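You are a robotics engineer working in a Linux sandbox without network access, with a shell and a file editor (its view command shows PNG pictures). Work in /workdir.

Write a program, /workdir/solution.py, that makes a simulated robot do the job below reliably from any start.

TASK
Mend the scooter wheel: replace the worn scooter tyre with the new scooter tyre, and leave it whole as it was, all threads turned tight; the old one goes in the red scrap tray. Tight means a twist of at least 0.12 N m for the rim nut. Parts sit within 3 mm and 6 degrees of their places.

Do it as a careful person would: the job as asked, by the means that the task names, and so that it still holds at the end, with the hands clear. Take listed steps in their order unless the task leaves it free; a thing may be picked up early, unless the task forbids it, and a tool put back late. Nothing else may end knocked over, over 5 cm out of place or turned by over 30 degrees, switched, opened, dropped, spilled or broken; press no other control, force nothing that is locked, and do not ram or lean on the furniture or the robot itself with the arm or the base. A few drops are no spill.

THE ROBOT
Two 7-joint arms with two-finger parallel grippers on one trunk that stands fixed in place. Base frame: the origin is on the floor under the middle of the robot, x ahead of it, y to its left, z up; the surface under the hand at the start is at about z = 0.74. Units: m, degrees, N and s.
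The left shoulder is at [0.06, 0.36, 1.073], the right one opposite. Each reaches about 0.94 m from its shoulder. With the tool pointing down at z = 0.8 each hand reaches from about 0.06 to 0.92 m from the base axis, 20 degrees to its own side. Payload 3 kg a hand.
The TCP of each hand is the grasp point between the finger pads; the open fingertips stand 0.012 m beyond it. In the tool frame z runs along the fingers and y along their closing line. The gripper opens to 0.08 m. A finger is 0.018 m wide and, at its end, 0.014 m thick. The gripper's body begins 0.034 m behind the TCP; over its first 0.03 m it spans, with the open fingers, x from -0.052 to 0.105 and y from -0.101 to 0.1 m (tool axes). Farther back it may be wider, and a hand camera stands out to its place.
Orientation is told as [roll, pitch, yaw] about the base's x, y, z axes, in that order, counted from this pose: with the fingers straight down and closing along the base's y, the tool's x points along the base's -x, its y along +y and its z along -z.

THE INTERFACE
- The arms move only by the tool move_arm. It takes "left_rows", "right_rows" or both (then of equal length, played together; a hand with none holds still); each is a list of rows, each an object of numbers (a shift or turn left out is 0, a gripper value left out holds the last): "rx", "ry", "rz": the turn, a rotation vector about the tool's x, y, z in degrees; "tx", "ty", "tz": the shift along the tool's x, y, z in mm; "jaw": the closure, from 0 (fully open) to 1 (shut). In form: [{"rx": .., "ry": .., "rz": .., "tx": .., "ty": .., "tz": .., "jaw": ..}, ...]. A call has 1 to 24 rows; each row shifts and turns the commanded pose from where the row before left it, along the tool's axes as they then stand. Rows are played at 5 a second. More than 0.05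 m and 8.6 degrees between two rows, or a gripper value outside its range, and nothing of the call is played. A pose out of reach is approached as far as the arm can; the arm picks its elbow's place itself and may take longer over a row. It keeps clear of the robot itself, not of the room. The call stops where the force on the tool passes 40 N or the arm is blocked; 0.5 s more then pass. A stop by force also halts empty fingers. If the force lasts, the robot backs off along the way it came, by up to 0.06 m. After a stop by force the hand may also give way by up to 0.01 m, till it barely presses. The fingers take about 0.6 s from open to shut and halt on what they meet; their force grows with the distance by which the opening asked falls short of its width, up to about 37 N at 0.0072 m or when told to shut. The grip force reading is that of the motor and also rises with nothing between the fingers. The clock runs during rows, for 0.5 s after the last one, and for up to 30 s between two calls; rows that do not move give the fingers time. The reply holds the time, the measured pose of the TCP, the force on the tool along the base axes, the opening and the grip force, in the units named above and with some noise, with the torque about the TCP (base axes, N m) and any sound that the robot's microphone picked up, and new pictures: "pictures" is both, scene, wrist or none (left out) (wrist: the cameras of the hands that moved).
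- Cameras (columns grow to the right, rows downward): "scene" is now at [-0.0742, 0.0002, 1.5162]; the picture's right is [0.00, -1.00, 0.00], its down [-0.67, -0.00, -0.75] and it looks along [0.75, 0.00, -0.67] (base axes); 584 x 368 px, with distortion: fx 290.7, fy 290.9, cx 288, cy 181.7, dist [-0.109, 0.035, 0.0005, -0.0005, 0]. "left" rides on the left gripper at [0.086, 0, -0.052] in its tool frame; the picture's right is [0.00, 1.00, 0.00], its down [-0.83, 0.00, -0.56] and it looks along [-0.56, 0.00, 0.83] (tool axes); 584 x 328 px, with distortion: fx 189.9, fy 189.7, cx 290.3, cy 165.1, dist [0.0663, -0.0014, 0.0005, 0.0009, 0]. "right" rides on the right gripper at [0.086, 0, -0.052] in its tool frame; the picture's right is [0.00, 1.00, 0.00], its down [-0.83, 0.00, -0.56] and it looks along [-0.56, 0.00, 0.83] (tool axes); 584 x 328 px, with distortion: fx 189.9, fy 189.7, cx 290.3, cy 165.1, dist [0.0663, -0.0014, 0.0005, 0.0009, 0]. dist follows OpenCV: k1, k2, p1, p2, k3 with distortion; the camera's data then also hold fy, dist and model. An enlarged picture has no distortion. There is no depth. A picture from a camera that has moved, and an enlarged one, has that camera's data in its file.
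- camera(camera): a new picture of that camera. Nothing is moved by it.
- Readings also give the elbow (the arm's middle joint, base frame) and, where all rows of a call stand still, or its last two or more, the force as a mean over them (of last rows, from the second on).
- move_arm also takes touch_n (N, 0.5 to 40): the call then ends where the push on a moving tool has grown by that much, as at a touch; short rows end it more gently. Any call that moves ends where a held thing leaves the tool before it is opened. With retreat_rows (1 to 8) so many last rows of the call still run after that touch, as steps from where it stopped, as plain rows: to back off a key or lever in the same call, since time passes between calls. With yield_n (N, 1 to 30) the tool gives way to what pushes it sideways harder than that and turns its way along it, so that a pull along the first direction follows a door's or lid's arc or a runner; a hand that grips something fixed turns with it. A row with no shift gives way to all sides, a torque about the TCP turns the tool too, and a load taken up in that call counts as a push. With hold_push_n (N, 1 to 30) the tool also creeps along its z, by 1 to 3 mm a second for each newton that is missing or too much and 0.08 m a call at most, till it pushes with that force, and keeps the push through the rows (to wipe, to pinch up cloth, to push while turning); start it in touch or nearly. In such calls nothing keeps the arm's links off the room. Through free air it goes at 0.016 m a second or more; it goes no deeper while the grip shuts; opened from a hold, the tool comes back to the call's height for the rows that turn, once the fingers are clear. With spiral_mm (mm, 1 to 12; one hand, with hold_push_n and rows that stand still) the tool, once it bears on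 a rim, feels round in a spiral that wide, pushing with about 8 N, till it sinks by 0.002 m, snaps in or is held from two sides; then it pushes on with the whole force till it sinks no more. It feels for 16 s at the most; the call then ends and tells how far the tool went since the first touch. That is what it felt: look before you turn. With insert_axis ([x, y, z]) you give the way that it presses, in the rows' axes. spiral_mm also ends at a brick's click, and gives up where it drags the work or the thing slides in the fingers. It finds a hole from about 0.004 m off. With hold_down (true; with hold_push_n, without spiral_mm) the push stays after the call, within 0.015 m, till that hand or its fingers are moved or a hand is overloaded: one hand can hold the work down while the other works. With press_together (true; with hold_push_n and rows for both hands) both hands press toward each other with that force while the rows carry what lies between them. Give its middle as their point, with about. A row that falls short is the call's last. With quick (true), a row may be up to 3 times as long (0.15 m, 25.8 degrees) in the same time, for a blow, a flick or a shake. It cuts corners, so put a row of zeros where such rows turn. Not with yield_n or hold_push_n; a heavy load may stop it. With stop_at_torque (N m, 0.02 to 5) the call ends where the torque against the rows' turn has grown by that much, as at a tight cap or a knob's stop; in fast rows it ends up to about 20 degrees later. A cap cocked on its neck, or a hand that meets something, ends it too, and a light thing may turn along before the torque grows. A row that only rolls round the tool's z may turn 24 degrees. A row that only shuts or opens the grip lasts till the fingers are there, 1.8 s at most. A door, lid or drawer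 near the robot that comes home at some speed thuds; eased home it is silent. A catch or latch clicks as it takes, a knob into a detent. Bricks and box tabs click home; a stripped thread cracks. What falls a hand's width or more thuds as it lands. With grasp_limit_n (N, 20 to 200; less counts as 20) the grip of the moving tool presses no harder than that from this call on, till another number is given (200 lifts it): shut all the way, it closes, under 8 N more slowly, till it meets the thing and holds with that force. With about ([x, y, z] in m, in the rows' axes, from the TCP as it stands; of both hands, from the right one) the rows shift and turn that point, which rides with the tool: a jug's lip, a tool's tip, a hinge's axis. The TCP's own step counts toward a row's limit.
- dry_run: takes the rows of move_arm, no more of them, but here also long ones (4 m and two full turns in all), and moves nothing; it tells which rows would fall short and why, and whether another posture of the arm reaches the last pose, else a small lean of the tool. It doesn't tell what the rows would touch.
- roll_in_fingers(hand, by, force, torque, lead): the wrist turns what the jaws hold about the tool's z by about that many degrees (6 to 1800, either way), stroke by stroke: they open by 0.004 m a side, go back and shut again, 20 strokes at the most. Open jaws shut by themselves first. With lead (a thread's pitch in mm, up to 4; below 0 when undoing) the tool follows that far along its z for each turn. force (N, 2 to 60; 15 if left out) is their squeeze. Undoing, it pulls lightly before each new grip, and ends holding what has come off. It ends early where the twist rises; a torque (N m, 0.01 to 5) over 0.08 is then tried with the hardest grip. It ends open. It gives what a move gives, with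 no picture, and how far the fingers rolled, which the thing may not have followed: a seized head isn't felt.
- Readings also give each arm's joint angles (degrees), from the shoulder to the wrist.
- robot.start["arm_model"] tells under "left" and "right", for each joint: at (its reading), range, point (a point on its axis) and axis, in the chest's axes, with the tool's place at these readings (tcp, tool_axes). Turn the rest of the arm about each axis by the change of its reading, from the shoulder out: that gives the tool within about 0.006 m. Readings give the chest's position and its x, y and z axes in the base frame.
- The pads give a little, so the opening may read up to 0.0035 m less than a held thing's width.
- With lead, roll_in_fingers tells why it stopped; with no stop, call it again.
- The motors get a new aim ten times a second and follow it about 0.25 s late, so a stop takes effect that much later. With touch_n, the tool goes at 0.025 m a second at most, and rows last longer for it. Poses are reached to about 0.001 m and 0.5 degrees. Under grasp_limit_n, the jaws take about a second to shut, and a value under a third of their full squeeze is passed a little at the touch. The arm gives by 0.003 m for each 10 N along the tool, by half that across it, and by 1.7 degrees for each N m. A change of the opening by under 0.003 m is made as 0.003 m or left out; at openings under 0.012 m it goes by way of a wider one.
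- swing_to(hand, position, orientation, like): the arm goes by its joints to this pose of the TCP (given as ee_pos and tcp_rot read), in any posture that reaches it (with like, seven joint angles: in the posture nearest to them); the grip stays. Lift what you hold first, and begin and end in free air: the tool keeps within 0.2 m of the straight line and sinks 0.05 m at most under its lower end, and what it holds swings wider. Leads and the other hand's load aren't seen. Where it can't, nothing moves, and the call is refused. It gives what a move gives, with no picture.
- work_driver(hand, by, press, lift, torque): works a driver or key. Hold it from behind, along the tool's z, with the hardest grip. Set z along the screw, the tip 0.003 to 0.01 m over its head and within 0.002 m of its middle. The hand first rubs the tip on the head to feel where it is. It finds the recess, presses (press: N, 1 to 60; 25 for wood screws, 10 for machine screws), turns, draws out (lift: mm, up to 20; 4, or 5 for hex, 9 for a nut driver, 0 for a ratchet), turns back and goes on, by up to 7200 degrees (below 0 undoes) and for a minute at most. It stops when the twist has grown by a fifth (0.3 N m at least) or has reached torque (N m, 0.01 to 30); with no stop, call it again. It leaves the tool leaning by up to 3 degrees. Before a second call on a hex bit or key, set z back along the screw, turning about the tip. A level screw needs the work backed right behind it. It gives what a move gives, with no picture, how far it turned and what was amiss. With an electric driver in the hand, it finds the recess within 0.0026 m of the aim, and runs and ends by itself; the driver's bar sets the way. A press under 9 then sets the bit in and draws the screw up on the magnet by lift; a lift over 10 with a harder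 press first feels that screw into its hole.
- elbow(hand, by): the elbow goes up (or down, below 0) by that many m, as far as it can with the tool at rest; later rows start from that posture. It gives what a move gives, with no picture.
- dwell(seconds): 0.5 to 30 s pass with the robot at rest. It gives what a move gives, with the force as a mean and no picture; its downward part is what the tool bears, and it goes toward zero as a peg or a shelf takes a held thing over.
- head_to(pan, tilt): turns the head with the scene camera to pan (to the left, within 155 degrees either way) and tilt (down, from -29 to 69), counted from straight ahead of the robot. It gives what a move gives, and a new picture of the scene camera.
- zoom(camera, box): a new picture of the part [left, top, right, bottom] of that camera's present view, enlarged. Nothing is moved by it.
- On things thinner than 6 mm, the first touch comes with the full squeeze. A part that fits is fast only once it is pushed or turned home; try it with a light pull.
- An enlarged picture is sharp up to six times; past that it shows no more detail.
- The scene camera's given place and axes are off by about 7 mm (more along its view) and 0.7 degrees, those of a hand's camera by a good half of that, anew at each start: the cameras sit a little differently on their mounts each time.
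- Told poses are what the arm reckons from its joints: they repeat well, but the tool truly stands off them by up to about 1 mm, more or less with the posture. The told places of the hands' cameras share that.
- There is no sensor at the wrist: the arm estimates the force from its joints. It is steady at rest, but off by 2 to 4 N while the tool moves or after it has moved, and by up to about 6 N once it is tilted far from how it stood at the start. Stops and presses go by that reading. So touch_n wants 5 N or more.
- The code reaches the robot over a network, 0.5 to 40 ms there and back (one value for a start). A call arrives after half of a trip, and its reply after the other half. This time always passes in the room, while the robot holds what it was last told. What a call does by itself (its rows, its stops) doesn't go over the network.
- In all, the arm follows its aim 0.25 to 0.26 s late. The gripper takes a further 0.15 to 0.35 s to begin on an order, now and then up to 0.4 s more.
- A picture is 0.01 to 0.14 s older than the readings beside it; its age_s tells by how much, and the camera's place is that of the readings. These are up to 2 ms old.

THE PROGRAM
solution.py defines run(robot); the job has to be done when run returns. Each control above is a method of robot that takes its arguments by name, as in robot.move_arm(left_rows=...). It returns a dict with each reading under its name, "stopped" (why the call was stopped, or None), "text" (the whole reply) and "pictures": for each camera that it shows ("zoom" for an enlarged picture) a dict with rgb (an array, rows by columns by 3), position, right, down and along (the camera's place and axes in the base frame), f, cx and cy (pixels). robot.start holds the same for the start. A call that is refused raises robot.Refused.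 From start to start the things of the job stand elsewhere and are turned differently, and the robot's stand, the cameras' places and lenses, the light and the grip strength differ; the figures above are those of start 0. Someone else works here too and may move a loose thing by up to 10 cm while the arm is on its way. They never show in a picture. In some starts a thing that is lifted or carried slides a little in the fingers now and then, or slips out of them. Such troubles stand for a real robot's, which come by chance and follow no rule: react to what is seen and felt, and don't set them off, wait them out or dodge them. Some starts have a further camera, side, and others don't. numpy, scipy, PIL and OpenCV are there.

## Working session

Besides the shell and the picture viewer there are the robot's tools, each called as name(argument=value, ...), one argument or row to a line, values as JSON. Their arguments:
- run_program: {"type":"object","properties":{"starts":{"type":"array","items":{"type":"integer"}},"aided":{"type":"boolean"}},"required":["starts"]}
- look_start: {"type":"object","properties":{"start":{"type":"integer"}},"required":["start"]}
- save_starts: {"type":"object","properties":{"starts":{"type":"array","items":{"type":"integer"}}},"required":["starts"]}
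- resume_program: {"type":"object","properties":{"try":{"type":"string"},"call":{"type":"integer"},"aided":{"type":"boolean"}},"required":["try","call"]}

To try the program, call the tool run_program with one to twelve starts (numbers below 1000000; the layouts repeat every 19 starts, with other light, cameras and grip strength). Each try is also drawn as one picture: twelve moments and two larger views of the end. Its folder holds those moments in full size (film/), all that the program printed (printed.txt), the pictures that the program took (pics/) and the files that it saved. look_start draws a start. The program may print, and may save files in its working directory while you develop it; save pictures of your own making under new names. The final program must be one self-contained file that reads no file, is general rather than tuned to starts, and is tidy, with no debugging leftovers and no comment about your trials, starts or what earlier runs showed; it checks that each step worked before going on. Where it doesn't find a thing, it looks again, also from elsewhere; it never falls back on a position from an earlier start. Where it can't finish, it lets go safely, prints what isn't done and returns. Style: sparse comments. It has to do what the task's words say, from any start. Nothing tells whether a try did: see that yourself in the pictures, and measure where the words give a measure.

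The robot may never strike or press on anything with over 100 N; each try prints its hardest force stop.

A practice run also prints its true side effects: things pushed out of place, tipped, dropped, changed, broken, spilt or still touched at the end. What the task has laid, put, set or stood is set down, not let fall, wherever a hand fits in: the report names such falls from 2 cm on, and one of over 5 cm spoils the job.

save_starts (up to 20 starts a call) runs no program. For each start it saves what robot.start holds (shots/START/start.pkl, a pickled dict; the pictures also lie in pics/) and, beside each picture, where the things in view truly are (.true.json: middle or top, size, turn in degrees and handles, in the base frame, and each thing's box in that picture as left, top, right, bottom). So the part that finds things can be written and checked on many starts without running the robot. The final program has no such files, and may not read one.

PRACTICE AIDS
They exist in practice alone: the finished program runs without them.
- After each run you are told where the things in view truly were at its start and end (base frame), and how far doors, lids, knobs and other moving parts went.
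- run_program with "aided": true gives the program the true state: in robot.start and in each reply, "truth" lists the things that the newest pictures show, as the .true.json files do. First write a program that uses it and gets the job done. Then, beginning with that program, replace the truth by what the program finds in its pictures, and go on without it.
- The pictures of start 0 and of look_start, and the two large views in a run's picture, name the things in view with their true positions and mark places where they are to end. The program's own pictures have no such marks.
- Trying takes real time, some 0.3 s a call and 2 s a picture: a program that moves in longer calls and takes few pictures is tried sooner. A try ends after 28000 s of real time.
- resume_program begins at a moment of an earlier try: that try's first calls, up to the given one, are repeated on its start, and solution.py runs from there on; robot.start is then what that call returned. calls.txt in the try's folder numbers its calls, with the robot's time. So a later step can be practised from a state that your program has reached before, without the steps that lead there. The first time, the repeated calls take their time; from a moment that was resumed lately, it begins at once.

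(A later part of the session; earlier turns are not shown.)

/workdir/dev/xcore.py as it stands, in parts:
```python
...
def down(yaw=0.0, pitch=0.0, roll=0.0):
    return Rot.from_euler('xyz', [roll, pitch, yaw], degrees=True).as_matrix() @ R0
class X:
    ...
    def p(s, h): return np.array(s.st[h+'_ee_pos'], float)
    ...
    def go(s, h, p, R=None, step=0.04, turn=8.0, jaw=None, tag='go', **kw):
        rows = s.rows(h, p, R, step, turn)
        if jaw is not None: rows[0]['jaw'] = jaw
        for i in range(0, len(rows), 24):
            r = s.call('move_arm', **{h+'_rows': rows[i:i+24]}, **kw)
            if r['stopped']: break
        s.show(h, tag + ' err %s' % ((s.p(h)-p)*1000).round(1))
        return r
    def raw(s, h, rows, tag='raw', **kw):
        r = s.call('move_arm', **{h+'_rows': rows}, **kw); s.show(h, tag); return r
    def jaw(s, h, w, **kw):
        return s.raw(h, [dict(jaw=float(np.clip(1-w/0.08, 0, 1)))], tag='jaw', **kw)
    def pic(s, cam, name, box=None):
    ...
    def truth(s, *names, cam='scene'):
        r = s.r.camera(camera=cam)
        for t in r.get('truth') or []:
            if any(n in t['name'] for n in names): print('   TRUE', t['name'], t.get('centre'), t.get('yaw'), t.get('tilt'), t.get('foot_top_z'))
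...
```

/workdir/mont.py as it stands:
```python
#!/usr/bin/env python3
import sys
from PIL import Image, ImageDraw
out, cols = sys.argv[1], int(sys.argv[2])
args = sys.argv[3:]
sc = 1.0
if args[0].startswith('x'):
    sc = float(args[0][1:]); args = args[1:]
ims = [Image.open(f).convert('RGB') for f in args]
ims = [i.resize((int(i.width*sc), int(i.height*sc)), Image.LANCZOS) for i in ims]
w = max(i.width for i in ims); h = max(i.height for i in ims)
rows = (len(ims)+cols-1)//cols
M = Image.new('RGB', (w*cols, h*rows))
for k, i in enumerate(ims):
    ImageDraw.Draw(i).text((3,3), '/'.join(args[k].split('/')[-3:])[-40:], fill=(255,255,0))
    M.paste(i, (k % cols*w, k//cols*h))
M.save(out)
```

View /tmp/m.png

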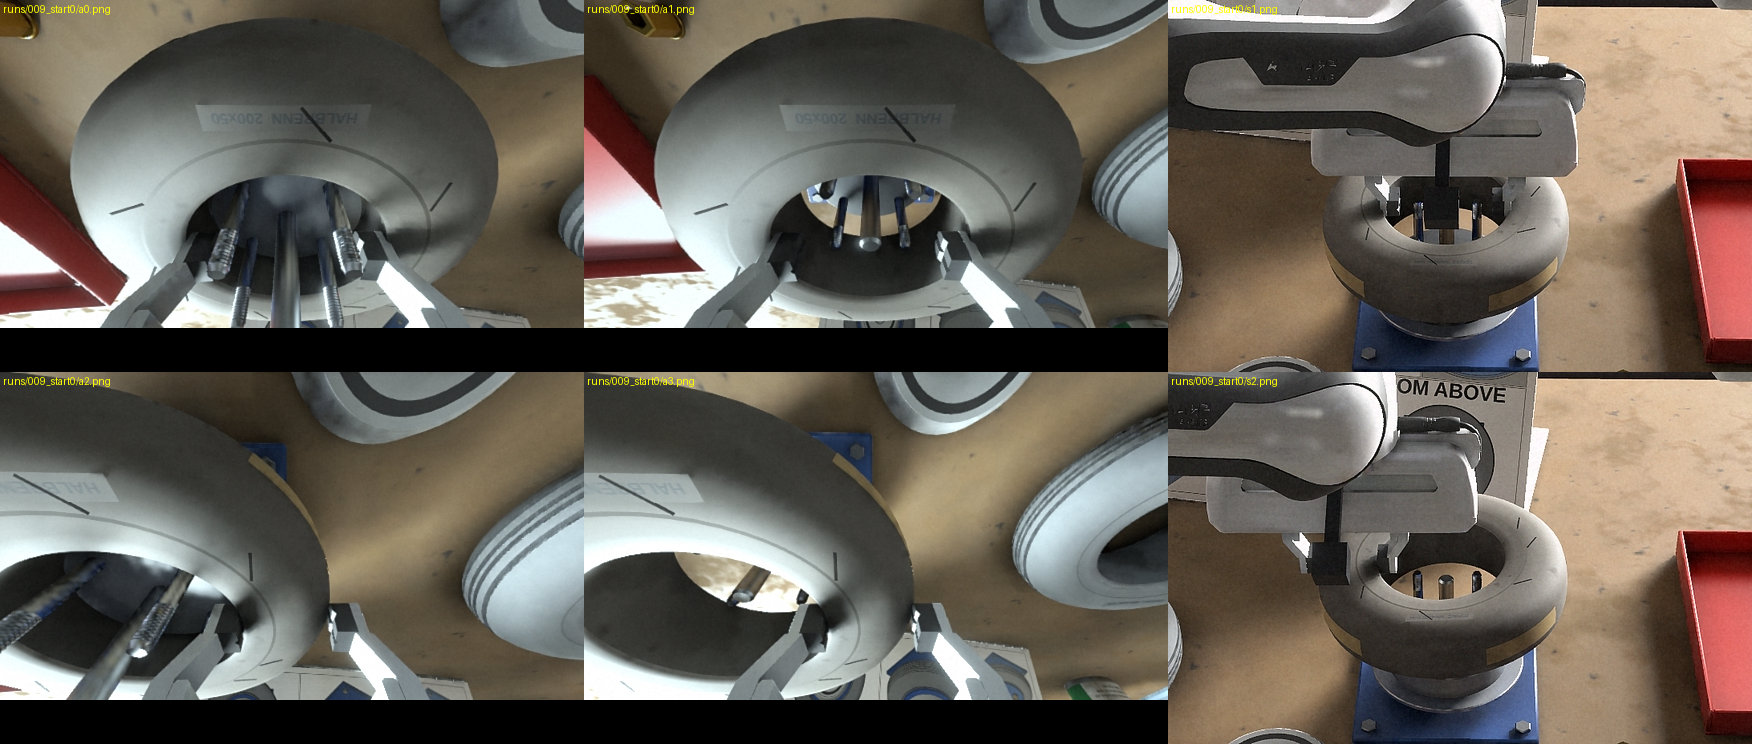

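```bash
cd /workdir; 
cat > dev/e8.py <<'EOF'
def run(robot):
    x = X(robot)
    T={t['name']:t for t in robot.start['truth']}
    W=np.array(T['worn scooter tyre']['centre'])*[1,1,0]; N=np.array(T['new scooter tyre']['centre'])*[1,1,0]
    h,s=('left',1) if W[1]>-0.0 else ('right',-1)
    o='right' if h=='left' else 'left'
    x.pic('scene','s0',[130,110,450,250])
    x.go(o,[0.40,-0.50*s,1.10],down(0))
    x.go(h, W+[-0.06,0,0.99], down(0)); x.pic(h,'c0',[190,80,390,240])
    x.go(h, W+[0,0,0.90], down(50*s)); x.pic(h,'c1',[170,110,410,270])
    x.go(h, W+[0,0,0.90], down(-60*s)); x.pic(h,'c2',[170,110,410,270])
    x.go(h, W+[0,0,0.90], down(-170*s)); x.pic(h,'c3',[170,110,410,270])
    x.go(h, W+[0,0,0.90], down(0))
    x.go(h, W+[0,0,0.873], down(0), step=0.01)
    x.jaw(h,0)
    x.go(h, W+[0,0,0.885], down(0), step=0.002)
    x.go(h, W+[0,0,0.91], down(0), step=0.01)
    x.pic(h,'h0'); x.truth('trim')
    P=W+[-0.125,-0.16,0]
    x.go(h, P+[0,0,0.91], down(0), step=0.02)
    x.go(h, P+[0,0,0.80], down(0), step=0.02)
    x.pic(h,'h1'); x.truth('trim')
    x.go(h, P+[0,0,0.775], down(0), step=0.002, touch_n=6)
    x.jaw(h,0.06)
    x.go(h, P+[0,0,0.90], down(0))
    x.pic(h,'p0')
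    sh=np.array([0.06,0.36*s,0])
    F=W+np.sign(W-sh)*0.024
    x.go(h, F+[0,0,0.875], down(0), jaw=0.5); x.pic(h,'n0',[190,100,390,260]); print(x.st[h+'_joint angles'])
    x.go(h, F+[0,0,0.875], down(-179*s)); x.pic(h,'n1',[190,130,390,270]); print(x.st[h+'_joint angles'])
    x.raw(h,[dict(rz=-24.0*s)]*10); print(x.st[h+'_joint angles'])
    x.raw(h,[dict(rz=24.0*s)]*10); print(x.st[h+'_joint angles'])
    x.raw(h,[dict(rz=-24.0*s)]*10); print(x.st[h+'_joint angles'])
    x.go(h, W+[-0.05,0,0.95], down(0))
    if h=='right':
        x.go(h,[0.40,-0.50,1.10],down(0)); h='left'
    x.go(h, N+[-0.06,0,0.93], down(0), jaw=0.3); t=x.pic(h,'t0')['truth']
    N2=np.array([q for q in t if q['name']=='new scooter tyre'][0]['centre'])*[1,1,0]; print('MOVED',N2-N); N=N2
    x.go(h, N+[0,0,0.84], down(0)); t=x.pic(h,'t1',[120,20,460,270])['truth']
    N2=np.array([q for q in t if q['name']=='new scooter tyre'][0]['centre'])*[1,1,0]; print('MOVED',N2-N); N=N2
    x.go(h, N+[0,0,0.82], down(0))
    if np.linalg.norm(x.p(h)[:2]-N[:2])>0.004: return
    x.go(h, N+[0,0,0.7905], down(0), step=0.01)
    x.raw(h,[dict(jaw=0.0)])
    x.go(h, N+[0,0,0.83], down(0), step=0.01); x.pic(h,'t2'); x.truth('new')
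    x.go(h, N+[-0.05,0.05,0.83], down(-40), step=0.01); x.truth('new')
    x.go(h, N+[0,0,0.80], down(0), step=0.01); x.truth('new')
    x.go(h, N+[0,0,0.78], down(0), step=0.002, touch_n=8)
    x.jaw(h,0.055)
    x.go(h, N+[-0.05,0,0.93], down(0))
EOF
cat dev/xcore.py dev/e8.py > solution.py; cat >> solution.py <<'EOF'
_run=run
def run(robot):
    import contextlib
    with open('log.txt','w') as f, contextlib.redirect_stdout(f): _run(robot)
EOF
```

```text
(no output)
```

run_program(
  starts=[1,2,3,4,5,6,7,8,9,10,11,12],
  aided=true,
)

```text
start 1: the program ran to its end; ended at 75 s after 50 calls; force stops 0; side effects: none; picture: runs/010_start1/film.png
truly, at the start (base frame, m): new scooter tyre middle [0.82, 0.436, 0.765], turned -175.0 degrees; outer rim half middle [0.74, 0.08, 0.822], turned -90.0 degrees; wheel trim middle [0.74, 0.08, 0.852], turned -90.0 degrees; worn scooter tyre middle [0.74, 0.08, 0.795], turned -90.0 degrees; red scrap tray top [0.8, -0.25, 0.744], turned -90.0 degrees; scrap tray middle [0.8, -0.25, 0.754], turned -90.0 degrees
truly, at the end (base frame, m): new scooter tyre middle [0.821, 0.437, 0.765], turned -175.0 degrees; outer rim half middle [0.74, 0.08, 0.822], turned -90.0 degrees; rim nut middle [0.764, 0.056, 0.836], turned -90.0 degrees; rim nut middle [0.764, 0.104, 0.836], turned -90.0 degrees; rim nut middle [0.716, 0.104, 0.835], turned -90.0 degrees; rim nut middle [0.716, 0.056, 0.836], turned -90.0 degrees; wheel trim middle [0.616, -0.081, 0.762], turned -90.0 degrees; worn scooter tyre middle [0.74, 0.08, 0.795], turned -90.0 degrees; red scrap tray top [0.8, -0.25, 0.744], turned -90.0 degrees; tin middle [1.14, 0.6, 0.81], turned -90.0 degrees; leaflet middle [1.088, 0.153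, 0.873], turned -88.0 degrees

start 2: the program ran to its end; ended at 76 s after 50 calls; force stops 0; side effects: none; picture: runs/010_start2/film.png
truly, at the start (base frame, m): new scooter tyre middle [0.751, 0.294, 0.765], turned -179.0 degrees; outer rim half middle [0.74, 0.03, 0.822], turned -90.0 degrees; wheel trim middle [0.74, 0.03, 0.852], turned -90.0 degrees; worn scooter tyre middle [0.74, 0.03, 0.795], turned -90.0 degrees; red scrap tray top [0.8, -0.3, 0.744], turned -90.0 degrees; scrap tray middle [0.8, -0.3, 0.754], turned -90.0 degrees
truly, at the end (base frame, m): new scooter tyre middle [0.752, 0.296, 0.765], turned -179.0 degrees; outer rim half middle [0.74, 0.03, 0.822], turned -90.0 degrees; rim nut middle [0.764, 0.006, 0.836], turned -90.0 degrees; rim nut middle [0.764, 0.054, 0.836], turned -90.0 degrees; rim nut middle [0.716, 0.054, 0.835], turned -90.0 degrees; rim nut middle [0.716, 0.006, 0.836], turned -90.0 degrees; wheel trim middle [0.614, -0.13, 0.762], turned -87.0 degrees; worn scooter tyre middle [0.74, 0.03, 0.795], turned -90.0 degrees; red scrap tray top [0.8, -0.3, 0.744], turned -90.0 degrees; leaflet middle [1.032, 0.131, 0.873], turned -74.0 degrees

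start 3: the program ran to its end; ended at 76 s after 50 calls; force stops 0; side effects: none; picture: runs/010_start3/film.png
truly, at the start (base frame, m): new scooter tyre middle [0.805, 0.585, 0.765], turned 64.0 degrees; outer rim half middle [0.79, 0.13, 0.822], turned -90.0 degrees; wheel trim middle [0.79, 0.13, 0.852], turned -90.0 degrees; worn scooter tyre middle [0.79, 0.13, 0.795], turned -90.0 degrees; red scrap tray top [0.85, -0.2, 0.744], turned -90.0 degrees
truly, at the end (base frame, m): new scooter tyre middle [0.805, 0.586, 0.765], turned 64.0 degrees; outer rim half middle [0.79, 0.13, 0.822], turned -90.0 degrees; rim nut middle [0.814, 0.106, 0.836], turned -90.0 degrees; rim nut middle [0.814, 0.154, 0.836], turned -90.0 degrees; rim nut middle [0.766, 0.154, 0.835], turned -90.0 degrees; rim nut middle [0.766, 0.106, 0.836], turned -90.0 degrees; wheel trim middle [0.666, -0.03, 0.762], turned -90.0 degrees; worn scooter tyre middle [0.79, 0.13, 0.795], turned -90.0 degrees; red scrap tray top [0.85, -0.2, 0.744], turned -90.0 degrees

start 4: the program ran to its end; ended at 76 s after 50 calls; force stops 0; side effects: none; picture: runs/010_start4/film.png
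truly, at the start (base frame, m): new scooter tyre middle [0.788, 0.395, 0.765], turned 51.0 degrees; outer rim half middle [0.74, 0.03, 0.822], turned -90.0 degrees; wheel trim middle [0.74, 0.03, 0.852], turned -90.0 degrees; worn scooter tyre middle [0.74, 0.03, 0.795], turned -90.0 degrees; red scrap tray top [0.8, -0.3, 0.744], turned -90.0 degrees
truly, at the end (base frame, m): new scooter tyre middle [0.788, 0.396, 0.765], turned 51.0 degrees; outer rim half middle [0.74, 0.03, 0.822], turned -90.0 degrees; rim nut middle [0.764, 0.006, 0.836], turned -90.0 degrees; rim nut middle [0.764, 0.054, 0.836], turned -90.0 degrees; rim nut middle [0.716, 0.054, 0.835], turned -90.0 degrees; rim nut middle [0.716, 0.006, 0.836], turned -90.0 degrees; wheel trim middle [0.615, -0.13, 0.762], turned -90.0 degrees; worn scooter tyre middle [0.74, 0.03, 0.795], turned -90.0 degrees; red scrap tray top [0.8, -0.3, 0.744], turned -90.0 degrees; tin middle [1.14, 0.55, 0.81], turned -90.0 degrees

start 5: the program ran to its end; ended at 78 s after 51 calls; force stops 0; side effects: none; picture: runs/010_start5/film.png
truly, at the start (base frame, m): new scooter tyre middle [0.779, 0.171, 0.765], turned -19.0 degrees; outer rim half middle [0.74, -0.07, 0.822], turned -90.0 degrees; wheel trim middle [0.74, -0.07, 0.852], turned -90.0 degrees; worn scooter tyre middle [0.74, -0.07, 0.795], turned -90.0 degrees; red scrap tray top [0.8, -0.4, 0.744], turned -90.0 degrees
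truly, at the end (base frame, m): new scooter tyre middle [0.779, 0.171, 0.765], turned -19.0 degrees; outer rim half middle [0.74, -0.07, 0.822], turned -90.0 degrees; rim nut middle [0.764, -0.094, 0.836], turned -90.0 degrees; rim nut middle [0.764, -0.046, 0.836], turned -90.0 degrees; rim nut middle [0.716, -0.046, 0.835], turned -90.0 degrees; rim nut middle [0.716, -0.094, 0.836], turned -90.0 degrees; wheel trim middle [0.615, -0.231, 0.762], turned -90.0 degrees; worn scooter tyre middle [0.74, -0.07, 0.795], turned -90.0 degrees; red scrap tray top [0.8, -0.4, 0.744], turned -90.0 degrees; leaflet middle [1.078, -0.014, 0.873], turned -77.0 degrees

start 6: the program ran to its end; ended at 73 s after 50 calls; force stops 0; side effects: none; picture: runs/010_start6/film.png
truly, at the start (base frame, m): new scooter tyre middle [0.802, 0.398, 0.765], turned 157.0 degrees; outer rim half middle [0.74, 0.08, 0.822], turned -90.0 degrees; wheel trim middle [0.74, 0.08, 0.852], turned -90.0 degrees; worn scooter tyre middle [0.74, 0.08, 0.795], turned -90.0 degrees; red scrap tray top [0.8, -0.25, 0.744], turned -90.0 degrees; scrap tray middle [0.8, -0.25, 0.754], turned -90.0 degrees
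truly, at the end (base frame, m): new scooter tyre middle [0.803, 0.399, 0.765], turned 157.0 degrees; outer rim half middle [0.74, 0.08, 0.822], turned -90.0 degrees; rim nut middle [0.764, 0.056, 0.836], turned -90.0 degrees; rim nut middle [0.764, 0.104, 0.836], turned -90.0 degrees; rim nut middle [0.716, 0.104, 0.835], turned -90.0 degrees; rim nut middle [0.716, 0.056, 0.836], turned -90.0 degrees; wheel trim middle [0.615, -0.081, 0.762], turned -90.0 degrees; worn scooter tyre middle [0.74, 0.08, 0.795], turned -90.0 degrees; red scrap tray top [0.8, -0.25, 0.744], turned -90.0 degrees

start 7: the program ran to its end; ended at 79 s after 51 calls; force stops 0; side effects: none; picture: runs/010_start7/film.png
truly, at the start (base frame, m): new scooter tyre middle [0.819, 0.401, 0.765], turned -59.0 degrees; outer rim half middle [0.74, -0.02, 0.822], turned -90.0 degrees; wheel trim middle [0.74, -0.02, 0.852], turned -90.0 degrees; worn scooter tyre middle [0.74, -0.02, 0.795], turned -90.0 degrees; red scrap tray top [0.8, -0.35, 0.744], turned -90.0 degrees
truly, at the end (base frame, m): new scooter tyre middle [0.82, 0.4, 0.765], turned -59.0 degrees; outer rim half middle [0.74, -0.02, 0.822], turned -90.0 degrees; rim nut middle [0.764, -0.044, 0.836], turned -90.0 degrees; rim nut middle [0.764, 0.004, 0.836], turned -90.0 degrees; rim nut middle [0.716, 0.004, 0.835], turned -90.0 degrees; rim nut middle [0.716, -0.044, 0.836], turned -90.0 degrees; wheel trim middle [0.616, -0.179, 0.762], turned -89.0 degrees; worn scooter tyre middle [0.74, -0.02, 0.795], turned -90.0 degrees; red scrap tray top [0.8, -0.35, 0.744], turned -90.0 degrees; tin middle [1.14, 0.5, 0.81], turned -90.0 degrees

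start 8: the program ran to its end; ended at 57 s after 38 calls; force stops 0; side effects: none; picture: runs/010_start8/film.png
truly, at the start (base frame, m): new scooter tyre middle [0.9, 0.398, 0.765], turned -35.0 degrees; outer rim half middle [0.74, 0.03, 0.822], turned -90.0 degrees; wheel trim middle [0.74, 0.03, 0.852], turned -90.0 degrees; worn scooter tyre middle [0.74, 0.03, 0.795], turned -90.0 degrees; red scrap tray top [0.8, -0.3, 0.744], turned -90.0 degrees; scrap tray middle [0.8, -0.3, 0.754], turned -90.0 degrees
truly, at the end (base frame, m): new scooter tyre middle [0.9, 0.398, 0.765], turned -35.0 degrees; outer rim half middle [0.74, 0.03, 0.822], turned -90.0 degrees; rim nut middle [0.764, 0.006, 0.836], turned -90.0 degrees; rim nut middle [0.764, 0.054, 0.836], turned -90.0 degrees; rim nut middle [0.716, 0.054, 0.835], turned -90.0 degrees; rim nut middle [0.716, 0.006, 0.836], turned -90.0 degrees; wheel trim middle [0.616, -0.13, 0.762], turned -90.0 degrees; worn scooter tyre middle [0.74, 0.03, 0.795], turned -90.0 degrees; red scrap tray top [0.8, -0.3, 0.744], turned -90.0 degrees; tin middle [1.14, 0.55, 0.81], turned -90.0 degrees

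start 9: the program ran to its end; ended at 76 s after 50 calls; force stops 0; side effects: none; picture: runs/010_start9/film.png
truly, at the start (base frame, m): new scooter tyre middle [0.792, 0.461, 0.765], turned -66.0 degrees; outer rim half middle [0.79, 0.13, 0.822], turned -90.0 degrees; wheel trim middle [0.79, 0.13, 0.852], turned -90.0 degrees; worn scooter tyre middle [0.79, 0.13, 0.795], turned -90.0 degrees; red scrap tray top [0.85, -0.2, 0.744], turned -90.0 degrees; scrap tray middle [0.85, -0.2, 0.754], turned -90.0 degrees
truly, at the end (base frame, m): new scooter tyre middle [0.793, 0.461, 0.765], turned -66.0 degrees; outer rim half middle [0.79, 0.13, 0.822], turned -90.0 degrees; rim nut middle [0.814, 0.106, 0.836], turned -90.0 degrees; rim nut middle [0.814, 0.154, 0.836], turned -90.0 degrees; rim nut middle [0.766, 0.154, 0.835], turned -90.0 degrees; rim nut middle [0.766, 0.106, 0.836], turned -90.0 degrees; wheel trim middle [0.665, -0.03, 0.762], turned -90.0 degrees; worn scooter tyre middle [0.79, 0.13, 0.795], turned -90.0 degrees; red scrap tray top [0.85, -0.2, 0.744], turned -90.0 degrees; leaflet middle [1.102, 0.205, 0.873], turned -83.0 degrees

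start 10: the program ran to its end; ended at 77 s after 50 calls; force stops 0; side effects: none; picture: runs/010_start10/film.png
truly, at the start (base frame, m): new scooter tyre middle [0.774, 0.34, 0.765], turned 158.0 degrees; outer rim half middle [0.74, 0.03, 0.822], turned -90.0 degrees; wheel trim middle [0.74, 0.03, 0.852], turned -90.0 degrees; worn scooter tyre middle [0.74, 0.03, 0.795], turned -90.0 degrees; red scrap tray top [0.8, -0.3, 0.744], turned -90.0 degrees
truly, at the end (base frame, m): new scooter tyre middle [0.775, 0.339, 0.765], turned 158.0 degrees; outer rim half middle [0.74, 0.03, 0.822], turned -90.0 degrees; rim nut middle [0.764, 0.006, 0.836], turned -90.0 degrees; rim nut middle [0.764, 0.054, 0.836], turned -90.0 degrees; rim nut middle [0.716, 0.054, 0.835], turned -90.0 degrees; rim nut middle [0.716, 0.006, 0.836], turned -90.0 degrees; wheel trim middle [0.616, -0.13, 0.762], turned -90.0 degrees; worn scooter tyre middle [0.74, 0.03, 0.795], turned -90.0 degrees; red scrap tray top [0.8, -0.3, 0.744], turned -90.0 degrees

start 11: the program ran to its end; ended at 76 s after 50 calls; force stops 0; side effects: sw trim on the floor; picture: runs/010_start11/film.png
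truly, at the start (base frame, m): new scooter tyre middle [0.772, 0.28, 0.765], turned 110.0 degrees; outer rim half middle [0.74, 0.03, 0.822], turned -90.0 degrees; wheel trim middle [0.74, 0.03, 0.852], turned -90.0 degrees; worn scooter tyre middle [0.74, 0.03, 0.795], turned -90.0 degrees; red scrap tray top [0.8, -0.3, 0.744], turned -90.0 degrees
truly, at the end (base frame, m): new scooter tyre middle [0.773, 0.28, 0.765], turned 110.0 degrees; outer rim half middle [0.74, 0.03, 0.822], turned -90.0 degrees; rim nut middle [0.764, 0.006, 0.836], turned -90.0 degrees; rim nut middle [0.764, 0.054, 0.836], turned -90.0 degrees; rim nut middle [0.716, 0.054, 0.835], turned -90.0 degrees; rim nut middle [0.716, 0.006, 0.836], turned -90.0 degrees; wheel trim middle [0.376, -0.139, 0.022], turned 41.0 degrees; worn scooter tyre middle [0.74, 0.03, 0.795], turned -90.0 degrees; red scrap tray top [0.8, -0.3, 0.744], turned -90.0 degrees

start 12: the program ran to its end; ended at 75 s after 50 calls; force stops 0; side effects: none; picture: runs/010_start12/film.png
truly, at the start (base frame, m): new scooter tyre middle [0.785, 0.32, 0.765], turned -98.0 degrees; outer rim half middle [0.74, 0.03, 0.822], turned -90.0 degrees; wheel trim middle [0.74, 0.03, 0.852], turned -90.0 degrees; worn scooter tyre middle [0.74, 0.03, 0.795], turned -90.0 degrees; red scrap tray top [0.8, -0.3, 0.744], turned -90.0 degrees; scrap tray middle [0.8, -0.3, 0.754], turned -90.0 degrees
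truly, at the end (base frame, m): new scooter tyre middle [0.785, 0.32, 0.765], turned -98.0 degrees; outer rim half middle [0.74, 0.03, 0.822], turned -90.0 degrees; rim nut middle [0.764, 0.006, 0.836], turned -90.0 degrees; rim nut middle [0.764, 0.054, 0.836], turned -90.0 degrees; rim nut middle [0.716, 0.054, 0.835], turned -90.0 degrees; rim nut middle [0.716, 0.006, 0.836], turned -90.0 degrees; wheel trim middle [0.616, -0.13, 0.762], turned -90.0 degrees; worn scooter tyre middle [0.74, 0.03, 0.795], turned -90.0 degrees; red scrap tray top [0.8, -0.3, 0.744], turned -90.0 degrees; leaflet middle [1.061, 0.081, 0.873], turned -90.0 degrees
```

```bash
cd /workdir; for d in runs/01*_start* runs/02*; do echo $d; grep -h "TRUE\|MOVED\|heard\|left the\|leaves" $d/log.txt | sed 's/ F .* w / w /; s/   TRUE //; s/new scooter//' | cut -c1-150 | tr '\n' ';'; echo; done
```

```text
runs/010_start1
go err [ 0.7  0.6 -0.6] t 24.2 p [0.7407, 0.0806, 0.8844] r [-0.3, -0.1, 0.2] w 0.0329 39.1   ['heard: pop'];wheel trim [0.74, 0.08, 0.889] -90.0 1 [0.865, 0.912];wheel trim [0.615, -0.08, 0.778] -90.0 1 [0.755, 0.802];MOVED [0. 0. 0.];MOVED [0. 0. 0.]; tyre [0.821, 0.437, 0.802] -175.0 0 [0.777, 0.827]; tyre [0.77, 0.486, 0.805] 145.0 0 [0.78, 0.831]; tyre [0.82, 0.437, 0.774] -175.0 0 [0.748, 0.801];
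runs/010_start10
go err [ 1.  -0.6 -0.7] t 25.6 p [0.741, 0.0294, 0.8843] r [0.2, 0.2, 0.0] w 0.0329 43.9   ['heard: pop'];wheel trim [0.74, 0.029, 0.89] -90.0 1 [0.866, 0.914];wheel trim [0.615, -0.131, 0.779] -90.0 1 [0.755, 0.802];MOVED [0. 0. 0.];MOVED [0. 0. 0.]; tyre [0.774, 0.34, 0.803] 158.0 0 [0.778, 0.829]; tyre [0.725, 0.39, 0.805] 118.0 1 [0.778, 0.831]; tyre [0.774, 0.34, 0.774] 158.0 0 [0.748, 0.8];
runs/010_start11
go err [ 0.8  0.3 -0.5] t 25.1 p [0.7408, 0.0303, 0.8845] r [0.2, 0.1, -0.2] w 0.0329 39.2   ['heard: pop'];wheel trim [0.74, 0.031, 0.889] -89.0 0 [0.867, 0.911];go err [60.2 78.8  0.8] t 27.9 p [0.6752, -0.0512, 0.9108] r [-0.1, -0.2, -0.1] w 0.0108 0.0 STOP stopped in row 6 (left hand): the held thing left th;wheel trim [0.562, -0.139, 0.762] 17.0 180 [0.74, 0.784];go err [-0.7  0.  -1.4] t 36.0 p [0.6143, -0.13, 0.8986] r [0.4, -0.1, -0.1] w 0.0598 0.0   ['heard: thud'];MOVED [0. 0. 0.];MOVED [0. 0. 0.]; tyre [0.773, 0.281, 0.803] 110.0 1 [0.777, 0.829]; tyre [0.723, 0.329, 0.805] 70.0 0 [0.779, 0.831]; tyre [0.773, 0.281, 0.774] 110.0 0 [0.748, 0.799];
runs/010_start12
go err [-0.1 -0.2  0.4] t 23.9 p [0.7399, 0.0298, 0.8854] r [0.2, 0.1, -0.2] w 0.0329 39.7   ['heard: pop'];wheel trim [0.74, 0.03, 0.889] -90.0 0 [0.866, 0.911];wheel trim [0.615, -0.13, 0.78] -90.0 0 [0.757, 0.802];MOVED [0. 0. 0.];MOVED [0. 0. 0.]; tyre [0.786, 0.32, 0.803] -98.0 0 [0.778, 0.829]; tyre [0.736, 0.37, 0.804] -138.0 0 [0.778, 0.83]; tyre [0.785, 0.319, 0.774] -98.0 0 [0.749, 0.799];
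runs/010_start2
go err [0.1 2.  0.2] t 25.2 p [0.7401, 0.032, 0.8852] r [0.0, 0.0, -0.1] w 0.033 34.3   ['heard: pop'];wheel trim [0.74, 0.031, 0.889] -89.0 0 [0.866, 0.911];wheel trim [0.615, -0.129, 0.779] -87.0 0 [0.756, 0.801];MOVED [0. 0. 0.];MOVED [0. 0. 0.]; tyre [0.751, 0.296, 0.803] -179.0 0 [0.777, 0.829]; tyre [0.701, 0.345, 0.805] 141.0 0 [0.779, 0.831]; tyre [0.751, 0.296, 0.775] -179.0 1 [0.748, 0.801];
runs/010_start3
go err [ 0.3 -0.3  0.1] t 23.5 p [0.7903, 0.1297, 0.8851] r [-0.1, -0.1, -0.1] w 0.0331 34.6   ['heard: pop'];wheel trim [0.79, 0.13, 0.888] -90.0 0 [0.866, 0.911];wheel trim [0.665, -0.031, 0.778] -90.0 0 [0.755, 0.8];MOVED [0. 0. 0.];MOVED [0. 0. 0.]; tyre [0.806, 0.585, 0.803] 63.0 1 [0.777, 0.829]; tyre [0.756, 0.633, 0.805] 23.0 1 [0.778, 0.832]; tyre [0.806, 0.587, 0.774] 64.0 0 [0.748, 0.799];
runs/010_start4
go err [0.1 1.  0. ] t 24.5 p [0.7401, 0.031, 0.885] r [0.2, 0.0, -0.2] w 0.0331 39.3   ['heard: pop'];wheel trim [0.74, 0.029, 0.888] -89.0 0 [0.866, 0.911];wheel trim [0.615, -0.13, 0.779] -90.0 0 [0.757, 0.801];MOVED [0. 0. 0.];MOVED [0. 0. 0.]; tyre [0.787, 0.395, 0.803] 51.0 0 [0.778, 0.828]; tyre [0.737, 0.444, 0.805] 11.0 0 [0.78, 0.831]; tyre [0.788, 0.395, 0.774] 51.0 0 [0.748, 0.8];
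runs/010_start5
go err [-0.7 -0.1 -0.9] t 23.7 p [0.7393, -0.0701, 0.8841] r [-0.4, -0.1, -0.2] w 0.0328 39.1   ['heard: pop'];wheel trim [0.74, -0.071, 0.889] -90.0 0 [0.867, 0.912];wheel trim [0.615, -0.231, 0.778] -90.0 0 [0.756, 0.8];MOVED [0. 0. 0.];MOVED [0. 0. 0.]; tyre [0.779, 0.171, 0.803] -19.0 0 [0.778, 0.828]; tyre [0.729, 0.221, 0.806] -59.0 0 [0.78, 0.832]; tyre [0.779, 0.171, 0.774] -19.0 1 [0.748, 0.8];
runs/010_start6
go err [ 0.8  0.2 -0.4] t 23.2 p [0.7408, 0.0802, 0.8846] r [0.2, 0.1, -0.2] w 0.0329 38.5   ['heard: pop'];wheel trim [0.74, 0.08, 0.889] -90.0 1 [0.867, 0.912];wheel trim [0.615, -0.081, 0.778] -90.0 0 [0.756, 0.801];MOVED [0. 0. 0.];MOVED [0. 0. 0.]; tyre [0.803, 0.398, 0.804] 157.0 0 [0.778, 0.829]; tyre [0.754, 0.447, 0.807] 117.0 0 [0.781, 0.832]; tyre [0.803, 0.398, 0.776] 157.0 0 [0.751, 0.801];
runs/010_start7
go err [-0.4 -0.4  0. ] t 23.8 p [0.7396, -0.0204, 0.885] r [-0.2, 0.2, 0.4] w 0.033 35.9   ['heard: pop'];wheel trim [0.74, -0.02, 0.889] -90.0 0 [0.866, 0.911];wheel trim [0.615, -0.18, 0.778] -90.0 0 [0.756, 0.8];MOVED [0. 0. 0.];MOVED [0. 0. 0.]; tyre [0.819, 0.401, 0.802] -59.0 0 [0.777, 0.827]; tyre [0.769, 0.451, 0.806] -99.0 0 [0.78, 0.831]; tyre [0.819, 0.401, 0.774] -59.0 0 [0.748, 0.8];
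runs/010_start8
go err [ 0.3 -0.3 -0.2] t 23.4 p [0.7403, 0.0297, 0.8848] r [0.0, 0.2, -0.2] w 0.0328 39.4   ['heard: pop'];wheel trim [0.74, 0.03, 0.888] -89.0 0 [0.866, 0.91];wheel trim [0.615, -0.13, 0.779] -90.0 0 [0.757, 0.801];MOVED [0. 0. 0.];MOVED [0. 0. 0.];
runs/010_start9
go err [0.4 1.5 0.1] t 24.4 p [0.7904, 0.1315, 0.8851] r [0.3, 0.2, -0.3] w 0.0328 36.7   ['heard: pop'];wheel trim [0.79, 0.131, 0.89] -90.0 0 [0.867, 0.912];wheel trim [0.665, -0.03, 0.78] -90.0 0 [0.758, 0.802];MOVED [0. 0. 0.];MOVED [0. 0. 0.]; tyre [0.793, 0.462, 0.803] -66.0 0 [0.777, 0.829]; tyre [0.743, 0.511, 0.806] -106.0 0 [0.781, 0.831]; tyre [0.793, 0.462, 0.774] -66.0 0 [0.748, 0.799];
runs/02*
grep: runs/02*/log.txt: No such file or directory
```

```bash
cd /workdir; sed -n 8,18p runs/010_start11/log.txt | cut -c1-230; for s in 3 7; do grep -B1 "^\[" runs/010_start$s/log.txt | cut -c1-140; done; ./mont.py /tmp/m.png 3 runs/010_start11/{h0,h1}.png runs/010_start{3,5,6,7}/n0.png runs/010_start{2,9,12}/t1.png
```

```text
jaw t 23.1 p [0.7395, 0.0297, 0.873] r [0.1, 0.0, -0.2] F [-0.2, -3.3, 0.5] T [0.0, -0.21, 0.01] w 0.0329 38.7   
go err [ 0.8  0.3 -0.5] t 25.1 p [0.7408, 0.0303, 0.8845] r [0.2, 0.1, -0.2] F [-1.9, -1.1, -1.8] T [0.08, -0.2, 0.06] w 0.0329 39.2   ['heard: pop']
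go err [-0.3  0.4 -0.2] t 26.2 p [0.7397, 0.0304, 0.9098] r [0.1, 0.0, 0.3] F [-1.7, -1.4, -1.6] T [0.19, -0.14, 0.06] w 0.0329 39.1   
   TRUE wheel trim [0.74, 0.031, 0.889] -89.0 0 [0.867, 0.911]
go err [60.2 78.8  0.8] t 27.9 p [0.6752, -0.0512, 0.9108] r [-0.1, -0.2, -0.1] F [-2.3, -1.6, 0.1] T [0.2, -0.17, 0.08] w 0.0108 0.0 STOP stopped in row 6 (left hand): the held thing left the tool; the comman 
go err [ 0.3 -0.1  0. ] t 30.0 p [0.6153, -0.1301, 0.8] r [-0.1, -0.2, 0.0] F [-1.4, -2.4, 0.1] T [0.22, -0.07, 0.06] w 0.0 30.5   
   TRUE wheel trim [0.562, -0.139, 0.762] 17.0 180 [0.74, 0.784]
go err [0.5 0.1 0.4] t 33.3 p [0.6155, -0.1299, 0.7754] r [-0.2, -0.1, -0.1] F [-1.5, -2.7, 0.4] T [0.24, -0.24, 0.07] w 0.0 30.7   
jaw t 34.6 p [0.6155, -0.1303, 0.7769] r [-0.3, 0.3, -0.1] F [0.4, -1.7, 2.4] T [0.06, -0.04, 0.01] w 0.0571 0.0   
go err [-0.7  0.  -1.4] t 36.0 p [0.6143, -0.13, 0.8986] r [0.4, -0.1, -0.1] F [-0.4, -1.0, -2.1] T [0.1, -0.08, 0.11] w 0.0598 0.0   ['heard: thud']
go err [-0.8  0.2  0.6] t 37.8 p [0.7632, 0.0062, 0.8756] r [-0.3, 0.1, 0.3] F [-2.5, -1.5, -0.6] T [0.11, -0.35, -0.03] w 0.0396 0.0   
go err [-0.6  0.1  1.3] t 36.5 p [0.8134, 0.1061, 0.8763] r [-0.3, 0.4, -0.1] F [-1.2, 0.0, 0.0] T [-0.04, 0.08, -0.06] w 0.04 0.0   
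[14.5, 63.8, 8.7, 46.9, -7.8, 70.0, 20.9]
go err [-1.5  0.3 -2.4] t 41.8 p [0.8125, 0.1063, 0.8726] r [-0.4, 0.1, -179.2] F [0.2, 0.5, -0.3] T [0.01, 0.33, 0.03] w 0.04 0.0   
[5.1, 66.5, 29.6, 47.6, -29.0, 71.4, -151.3]
raw t 44.4 p [0.8135, 0.1061, 0.8728] r [0.2, -0.4, 61.7] F [-0.3, -0.5, 1.5] T [-0.11, 0.06, -0.01] w 0.04 0.1   
[18.9, 63.5, -0.4, 47.5, -0.1, 69.1, 80.5]
raw t 46.9 p [0.8134, 0.1073, 0.8722] r [-0.2, 0.2, -179.3] F [1.1, -0.1, 0.1] T [-0.04, 0.29, 0.18] w 0.04 0.1   
[4.9, 66.6, 29.8, 47.6, -29.1, 71.4, -151.5]
raw t 49.8 p [0.8135, 0.1064, 0.8724] r [-0.1, -0.4, 61.4] F [0.3, 0.0, 0.0] T [-0.03, 0.22, 0.1] w 0.04 0.1   
[19.1, 63.0, -0.8, 48.5, 0.3, 68.4, 80.0]
go err [-0.2  0.6 -1.4] t 36.9 p [0.7638, 0.0046, 0.8736] r [-0.1, 0.2, -0.1] F [-0.6, 1.1, 0.8] T [-0.14, -0.18, -0.08] w 0.04 0.0   
[23.2, 62.6, 8.4, 49.5, -8.0, 68.6, 30.2]
go err [-0.2  0.4  1.4] t 42.2 p [0.7638, 0.0044, 0.8764] r [0.0, 0.2, 179.3] F [-0.6, 0.1, -0.1] T [-0.15, -0.01, -0.04] w 0.04 0.0   
[12.8, 65.5, 30.6, 49.4, -29.5, 71.0, -142.2]
raw t 44.9 p [0.7644, 0.0046, 0.8766] r [0.1, -0.1, -61.2] F [-0.6, -0.5, -1.0] T [-0.06, -0.14, -0.02] w 0.04 0.0   
[27.8, 62.0, -0.8, 49.7, 0.7, 68.3, 88.3]
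raw t 47.6 p [0.7642, 0.0041, 0.8762] r [0.2, 0.1, 179.5] F [-0.7, 0.3, -0.3] T [-0.18, 0.0, -0.18] w 0.04 0.1   
[13.2, 65.6, 30.2, 48.8, -29.2, 71.3, -142.6]
raw t 50.2 p [0.7643, 0.0046, 0.8763] r [0.1, -0.2, -61.2] F [-1.1, -1.3, 0.8] T [-0.08, -0.02, -0.02] w 0.04 0.0   
[27.6, 61.9, -0.5, 49.9, 0.3, 68.1, 88.5]
```

View /tmp/m.png

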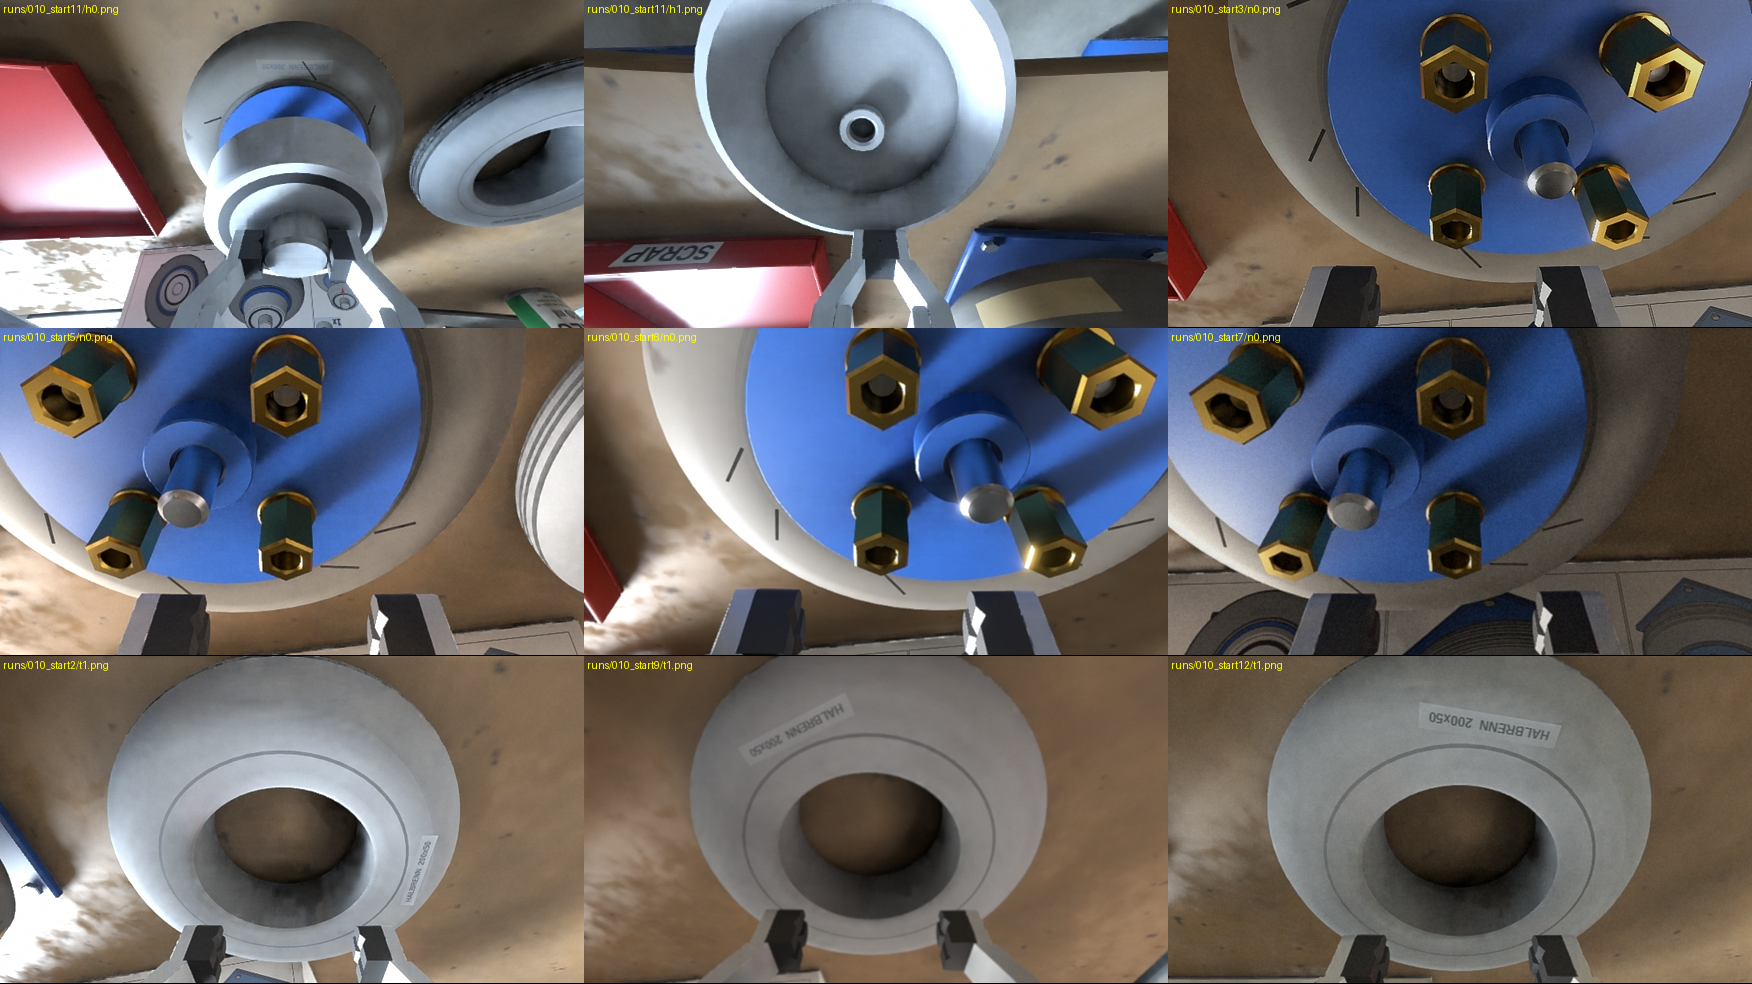

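```bash
cd /workdir; 
cat > dev/logwrap.py <<'EOF'
_run=run
def run(robot):
    import contextlib
    with open('log.txt','w') as f, contextlib.redirect_stdout(f): _run(robot)
EOF
cat > dev/e9.py <<'EOF'
def run(robot):
    x = X(robot)
    T={t['name']:t for t in robot.start['truth']}
    W=np.array(T['worn scooter tyre']['centre'])*[1,1,0]
    h,s=('left',1) if W[1]>-0.0 else ('right',-1)
    o='right' if h=='left' else 'left'
    def true():
        for cam in (h,'scene'):
            t=[q for q in robot.camera(camera=cam)['truth'] if q['name']=='wheel trim']
            if t: return np.array(t[0]['centre']),t[0]
    x.go(o,[0.40,-0.50*s,1.10],down(0))
    x.go(h, W+[0,0,0.90], down(0))
    x.go(h, W+[0,0,0.872], down(0), step=0.01)
    x.jaw(h,0)
    x.go(h, W+[0,0,0.885], down(0), step=0.002)
    x.go(h, W+[0,0,0.902], down(0), step=0.01)
    Ps=[W+[-0.115,-0.145,0],W+[-0.125,-0.34,0]]
    for k in range(14):
        P=Ps[k%2]; z=0.902 if k==0 else 0.86
        for q in ([*x.p(h)[:2],z],P+[0,0,z],P+[0,0,0.795]):
            r=x.go(h,np.array(q),down(0),step=0.025)
            if r['stopped']: break
        c,t=true()
        print('CARRY',k,'DROP' if r['stopped'] else '',((c-x.p(h))*1000+[0,0,20]).round(),t['tilt'],x.st['time_s'])
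        if not r['stopped']: x.go(h, P+[0,0,0.775], down(0), step=0.003, touch_n=6)
        x.jaw(h,0.06)
        x.go(h, [*x.p(h)[:2],0.92], down(0))
        c,t=true()
        if t['tilt']>5 or c[2]>0.77: x.pic(h,'drop'); x.pic('scene','drops',[200,120,400,240]); return
        x.go(h,[*c[:2],0.84],down(0))
        c2,t=true()
        if np.linalg.norm(c2-c)>0.003: print('CARRY moved',c2-c); c=c2; x.go(h,[*c[:2],0.84],down(0))
        x.go(h,[*c[:2],0.782],down(0),step=0.02)
        x.jaw(h,0)
        if x.st[h+'_width']<0.03: print('CARRY missed',true()[0]-c)
EOF
cat dev/xcore.py dev/e9.py dev/logwrap.py > solution.py
```

```text
(no output)
```

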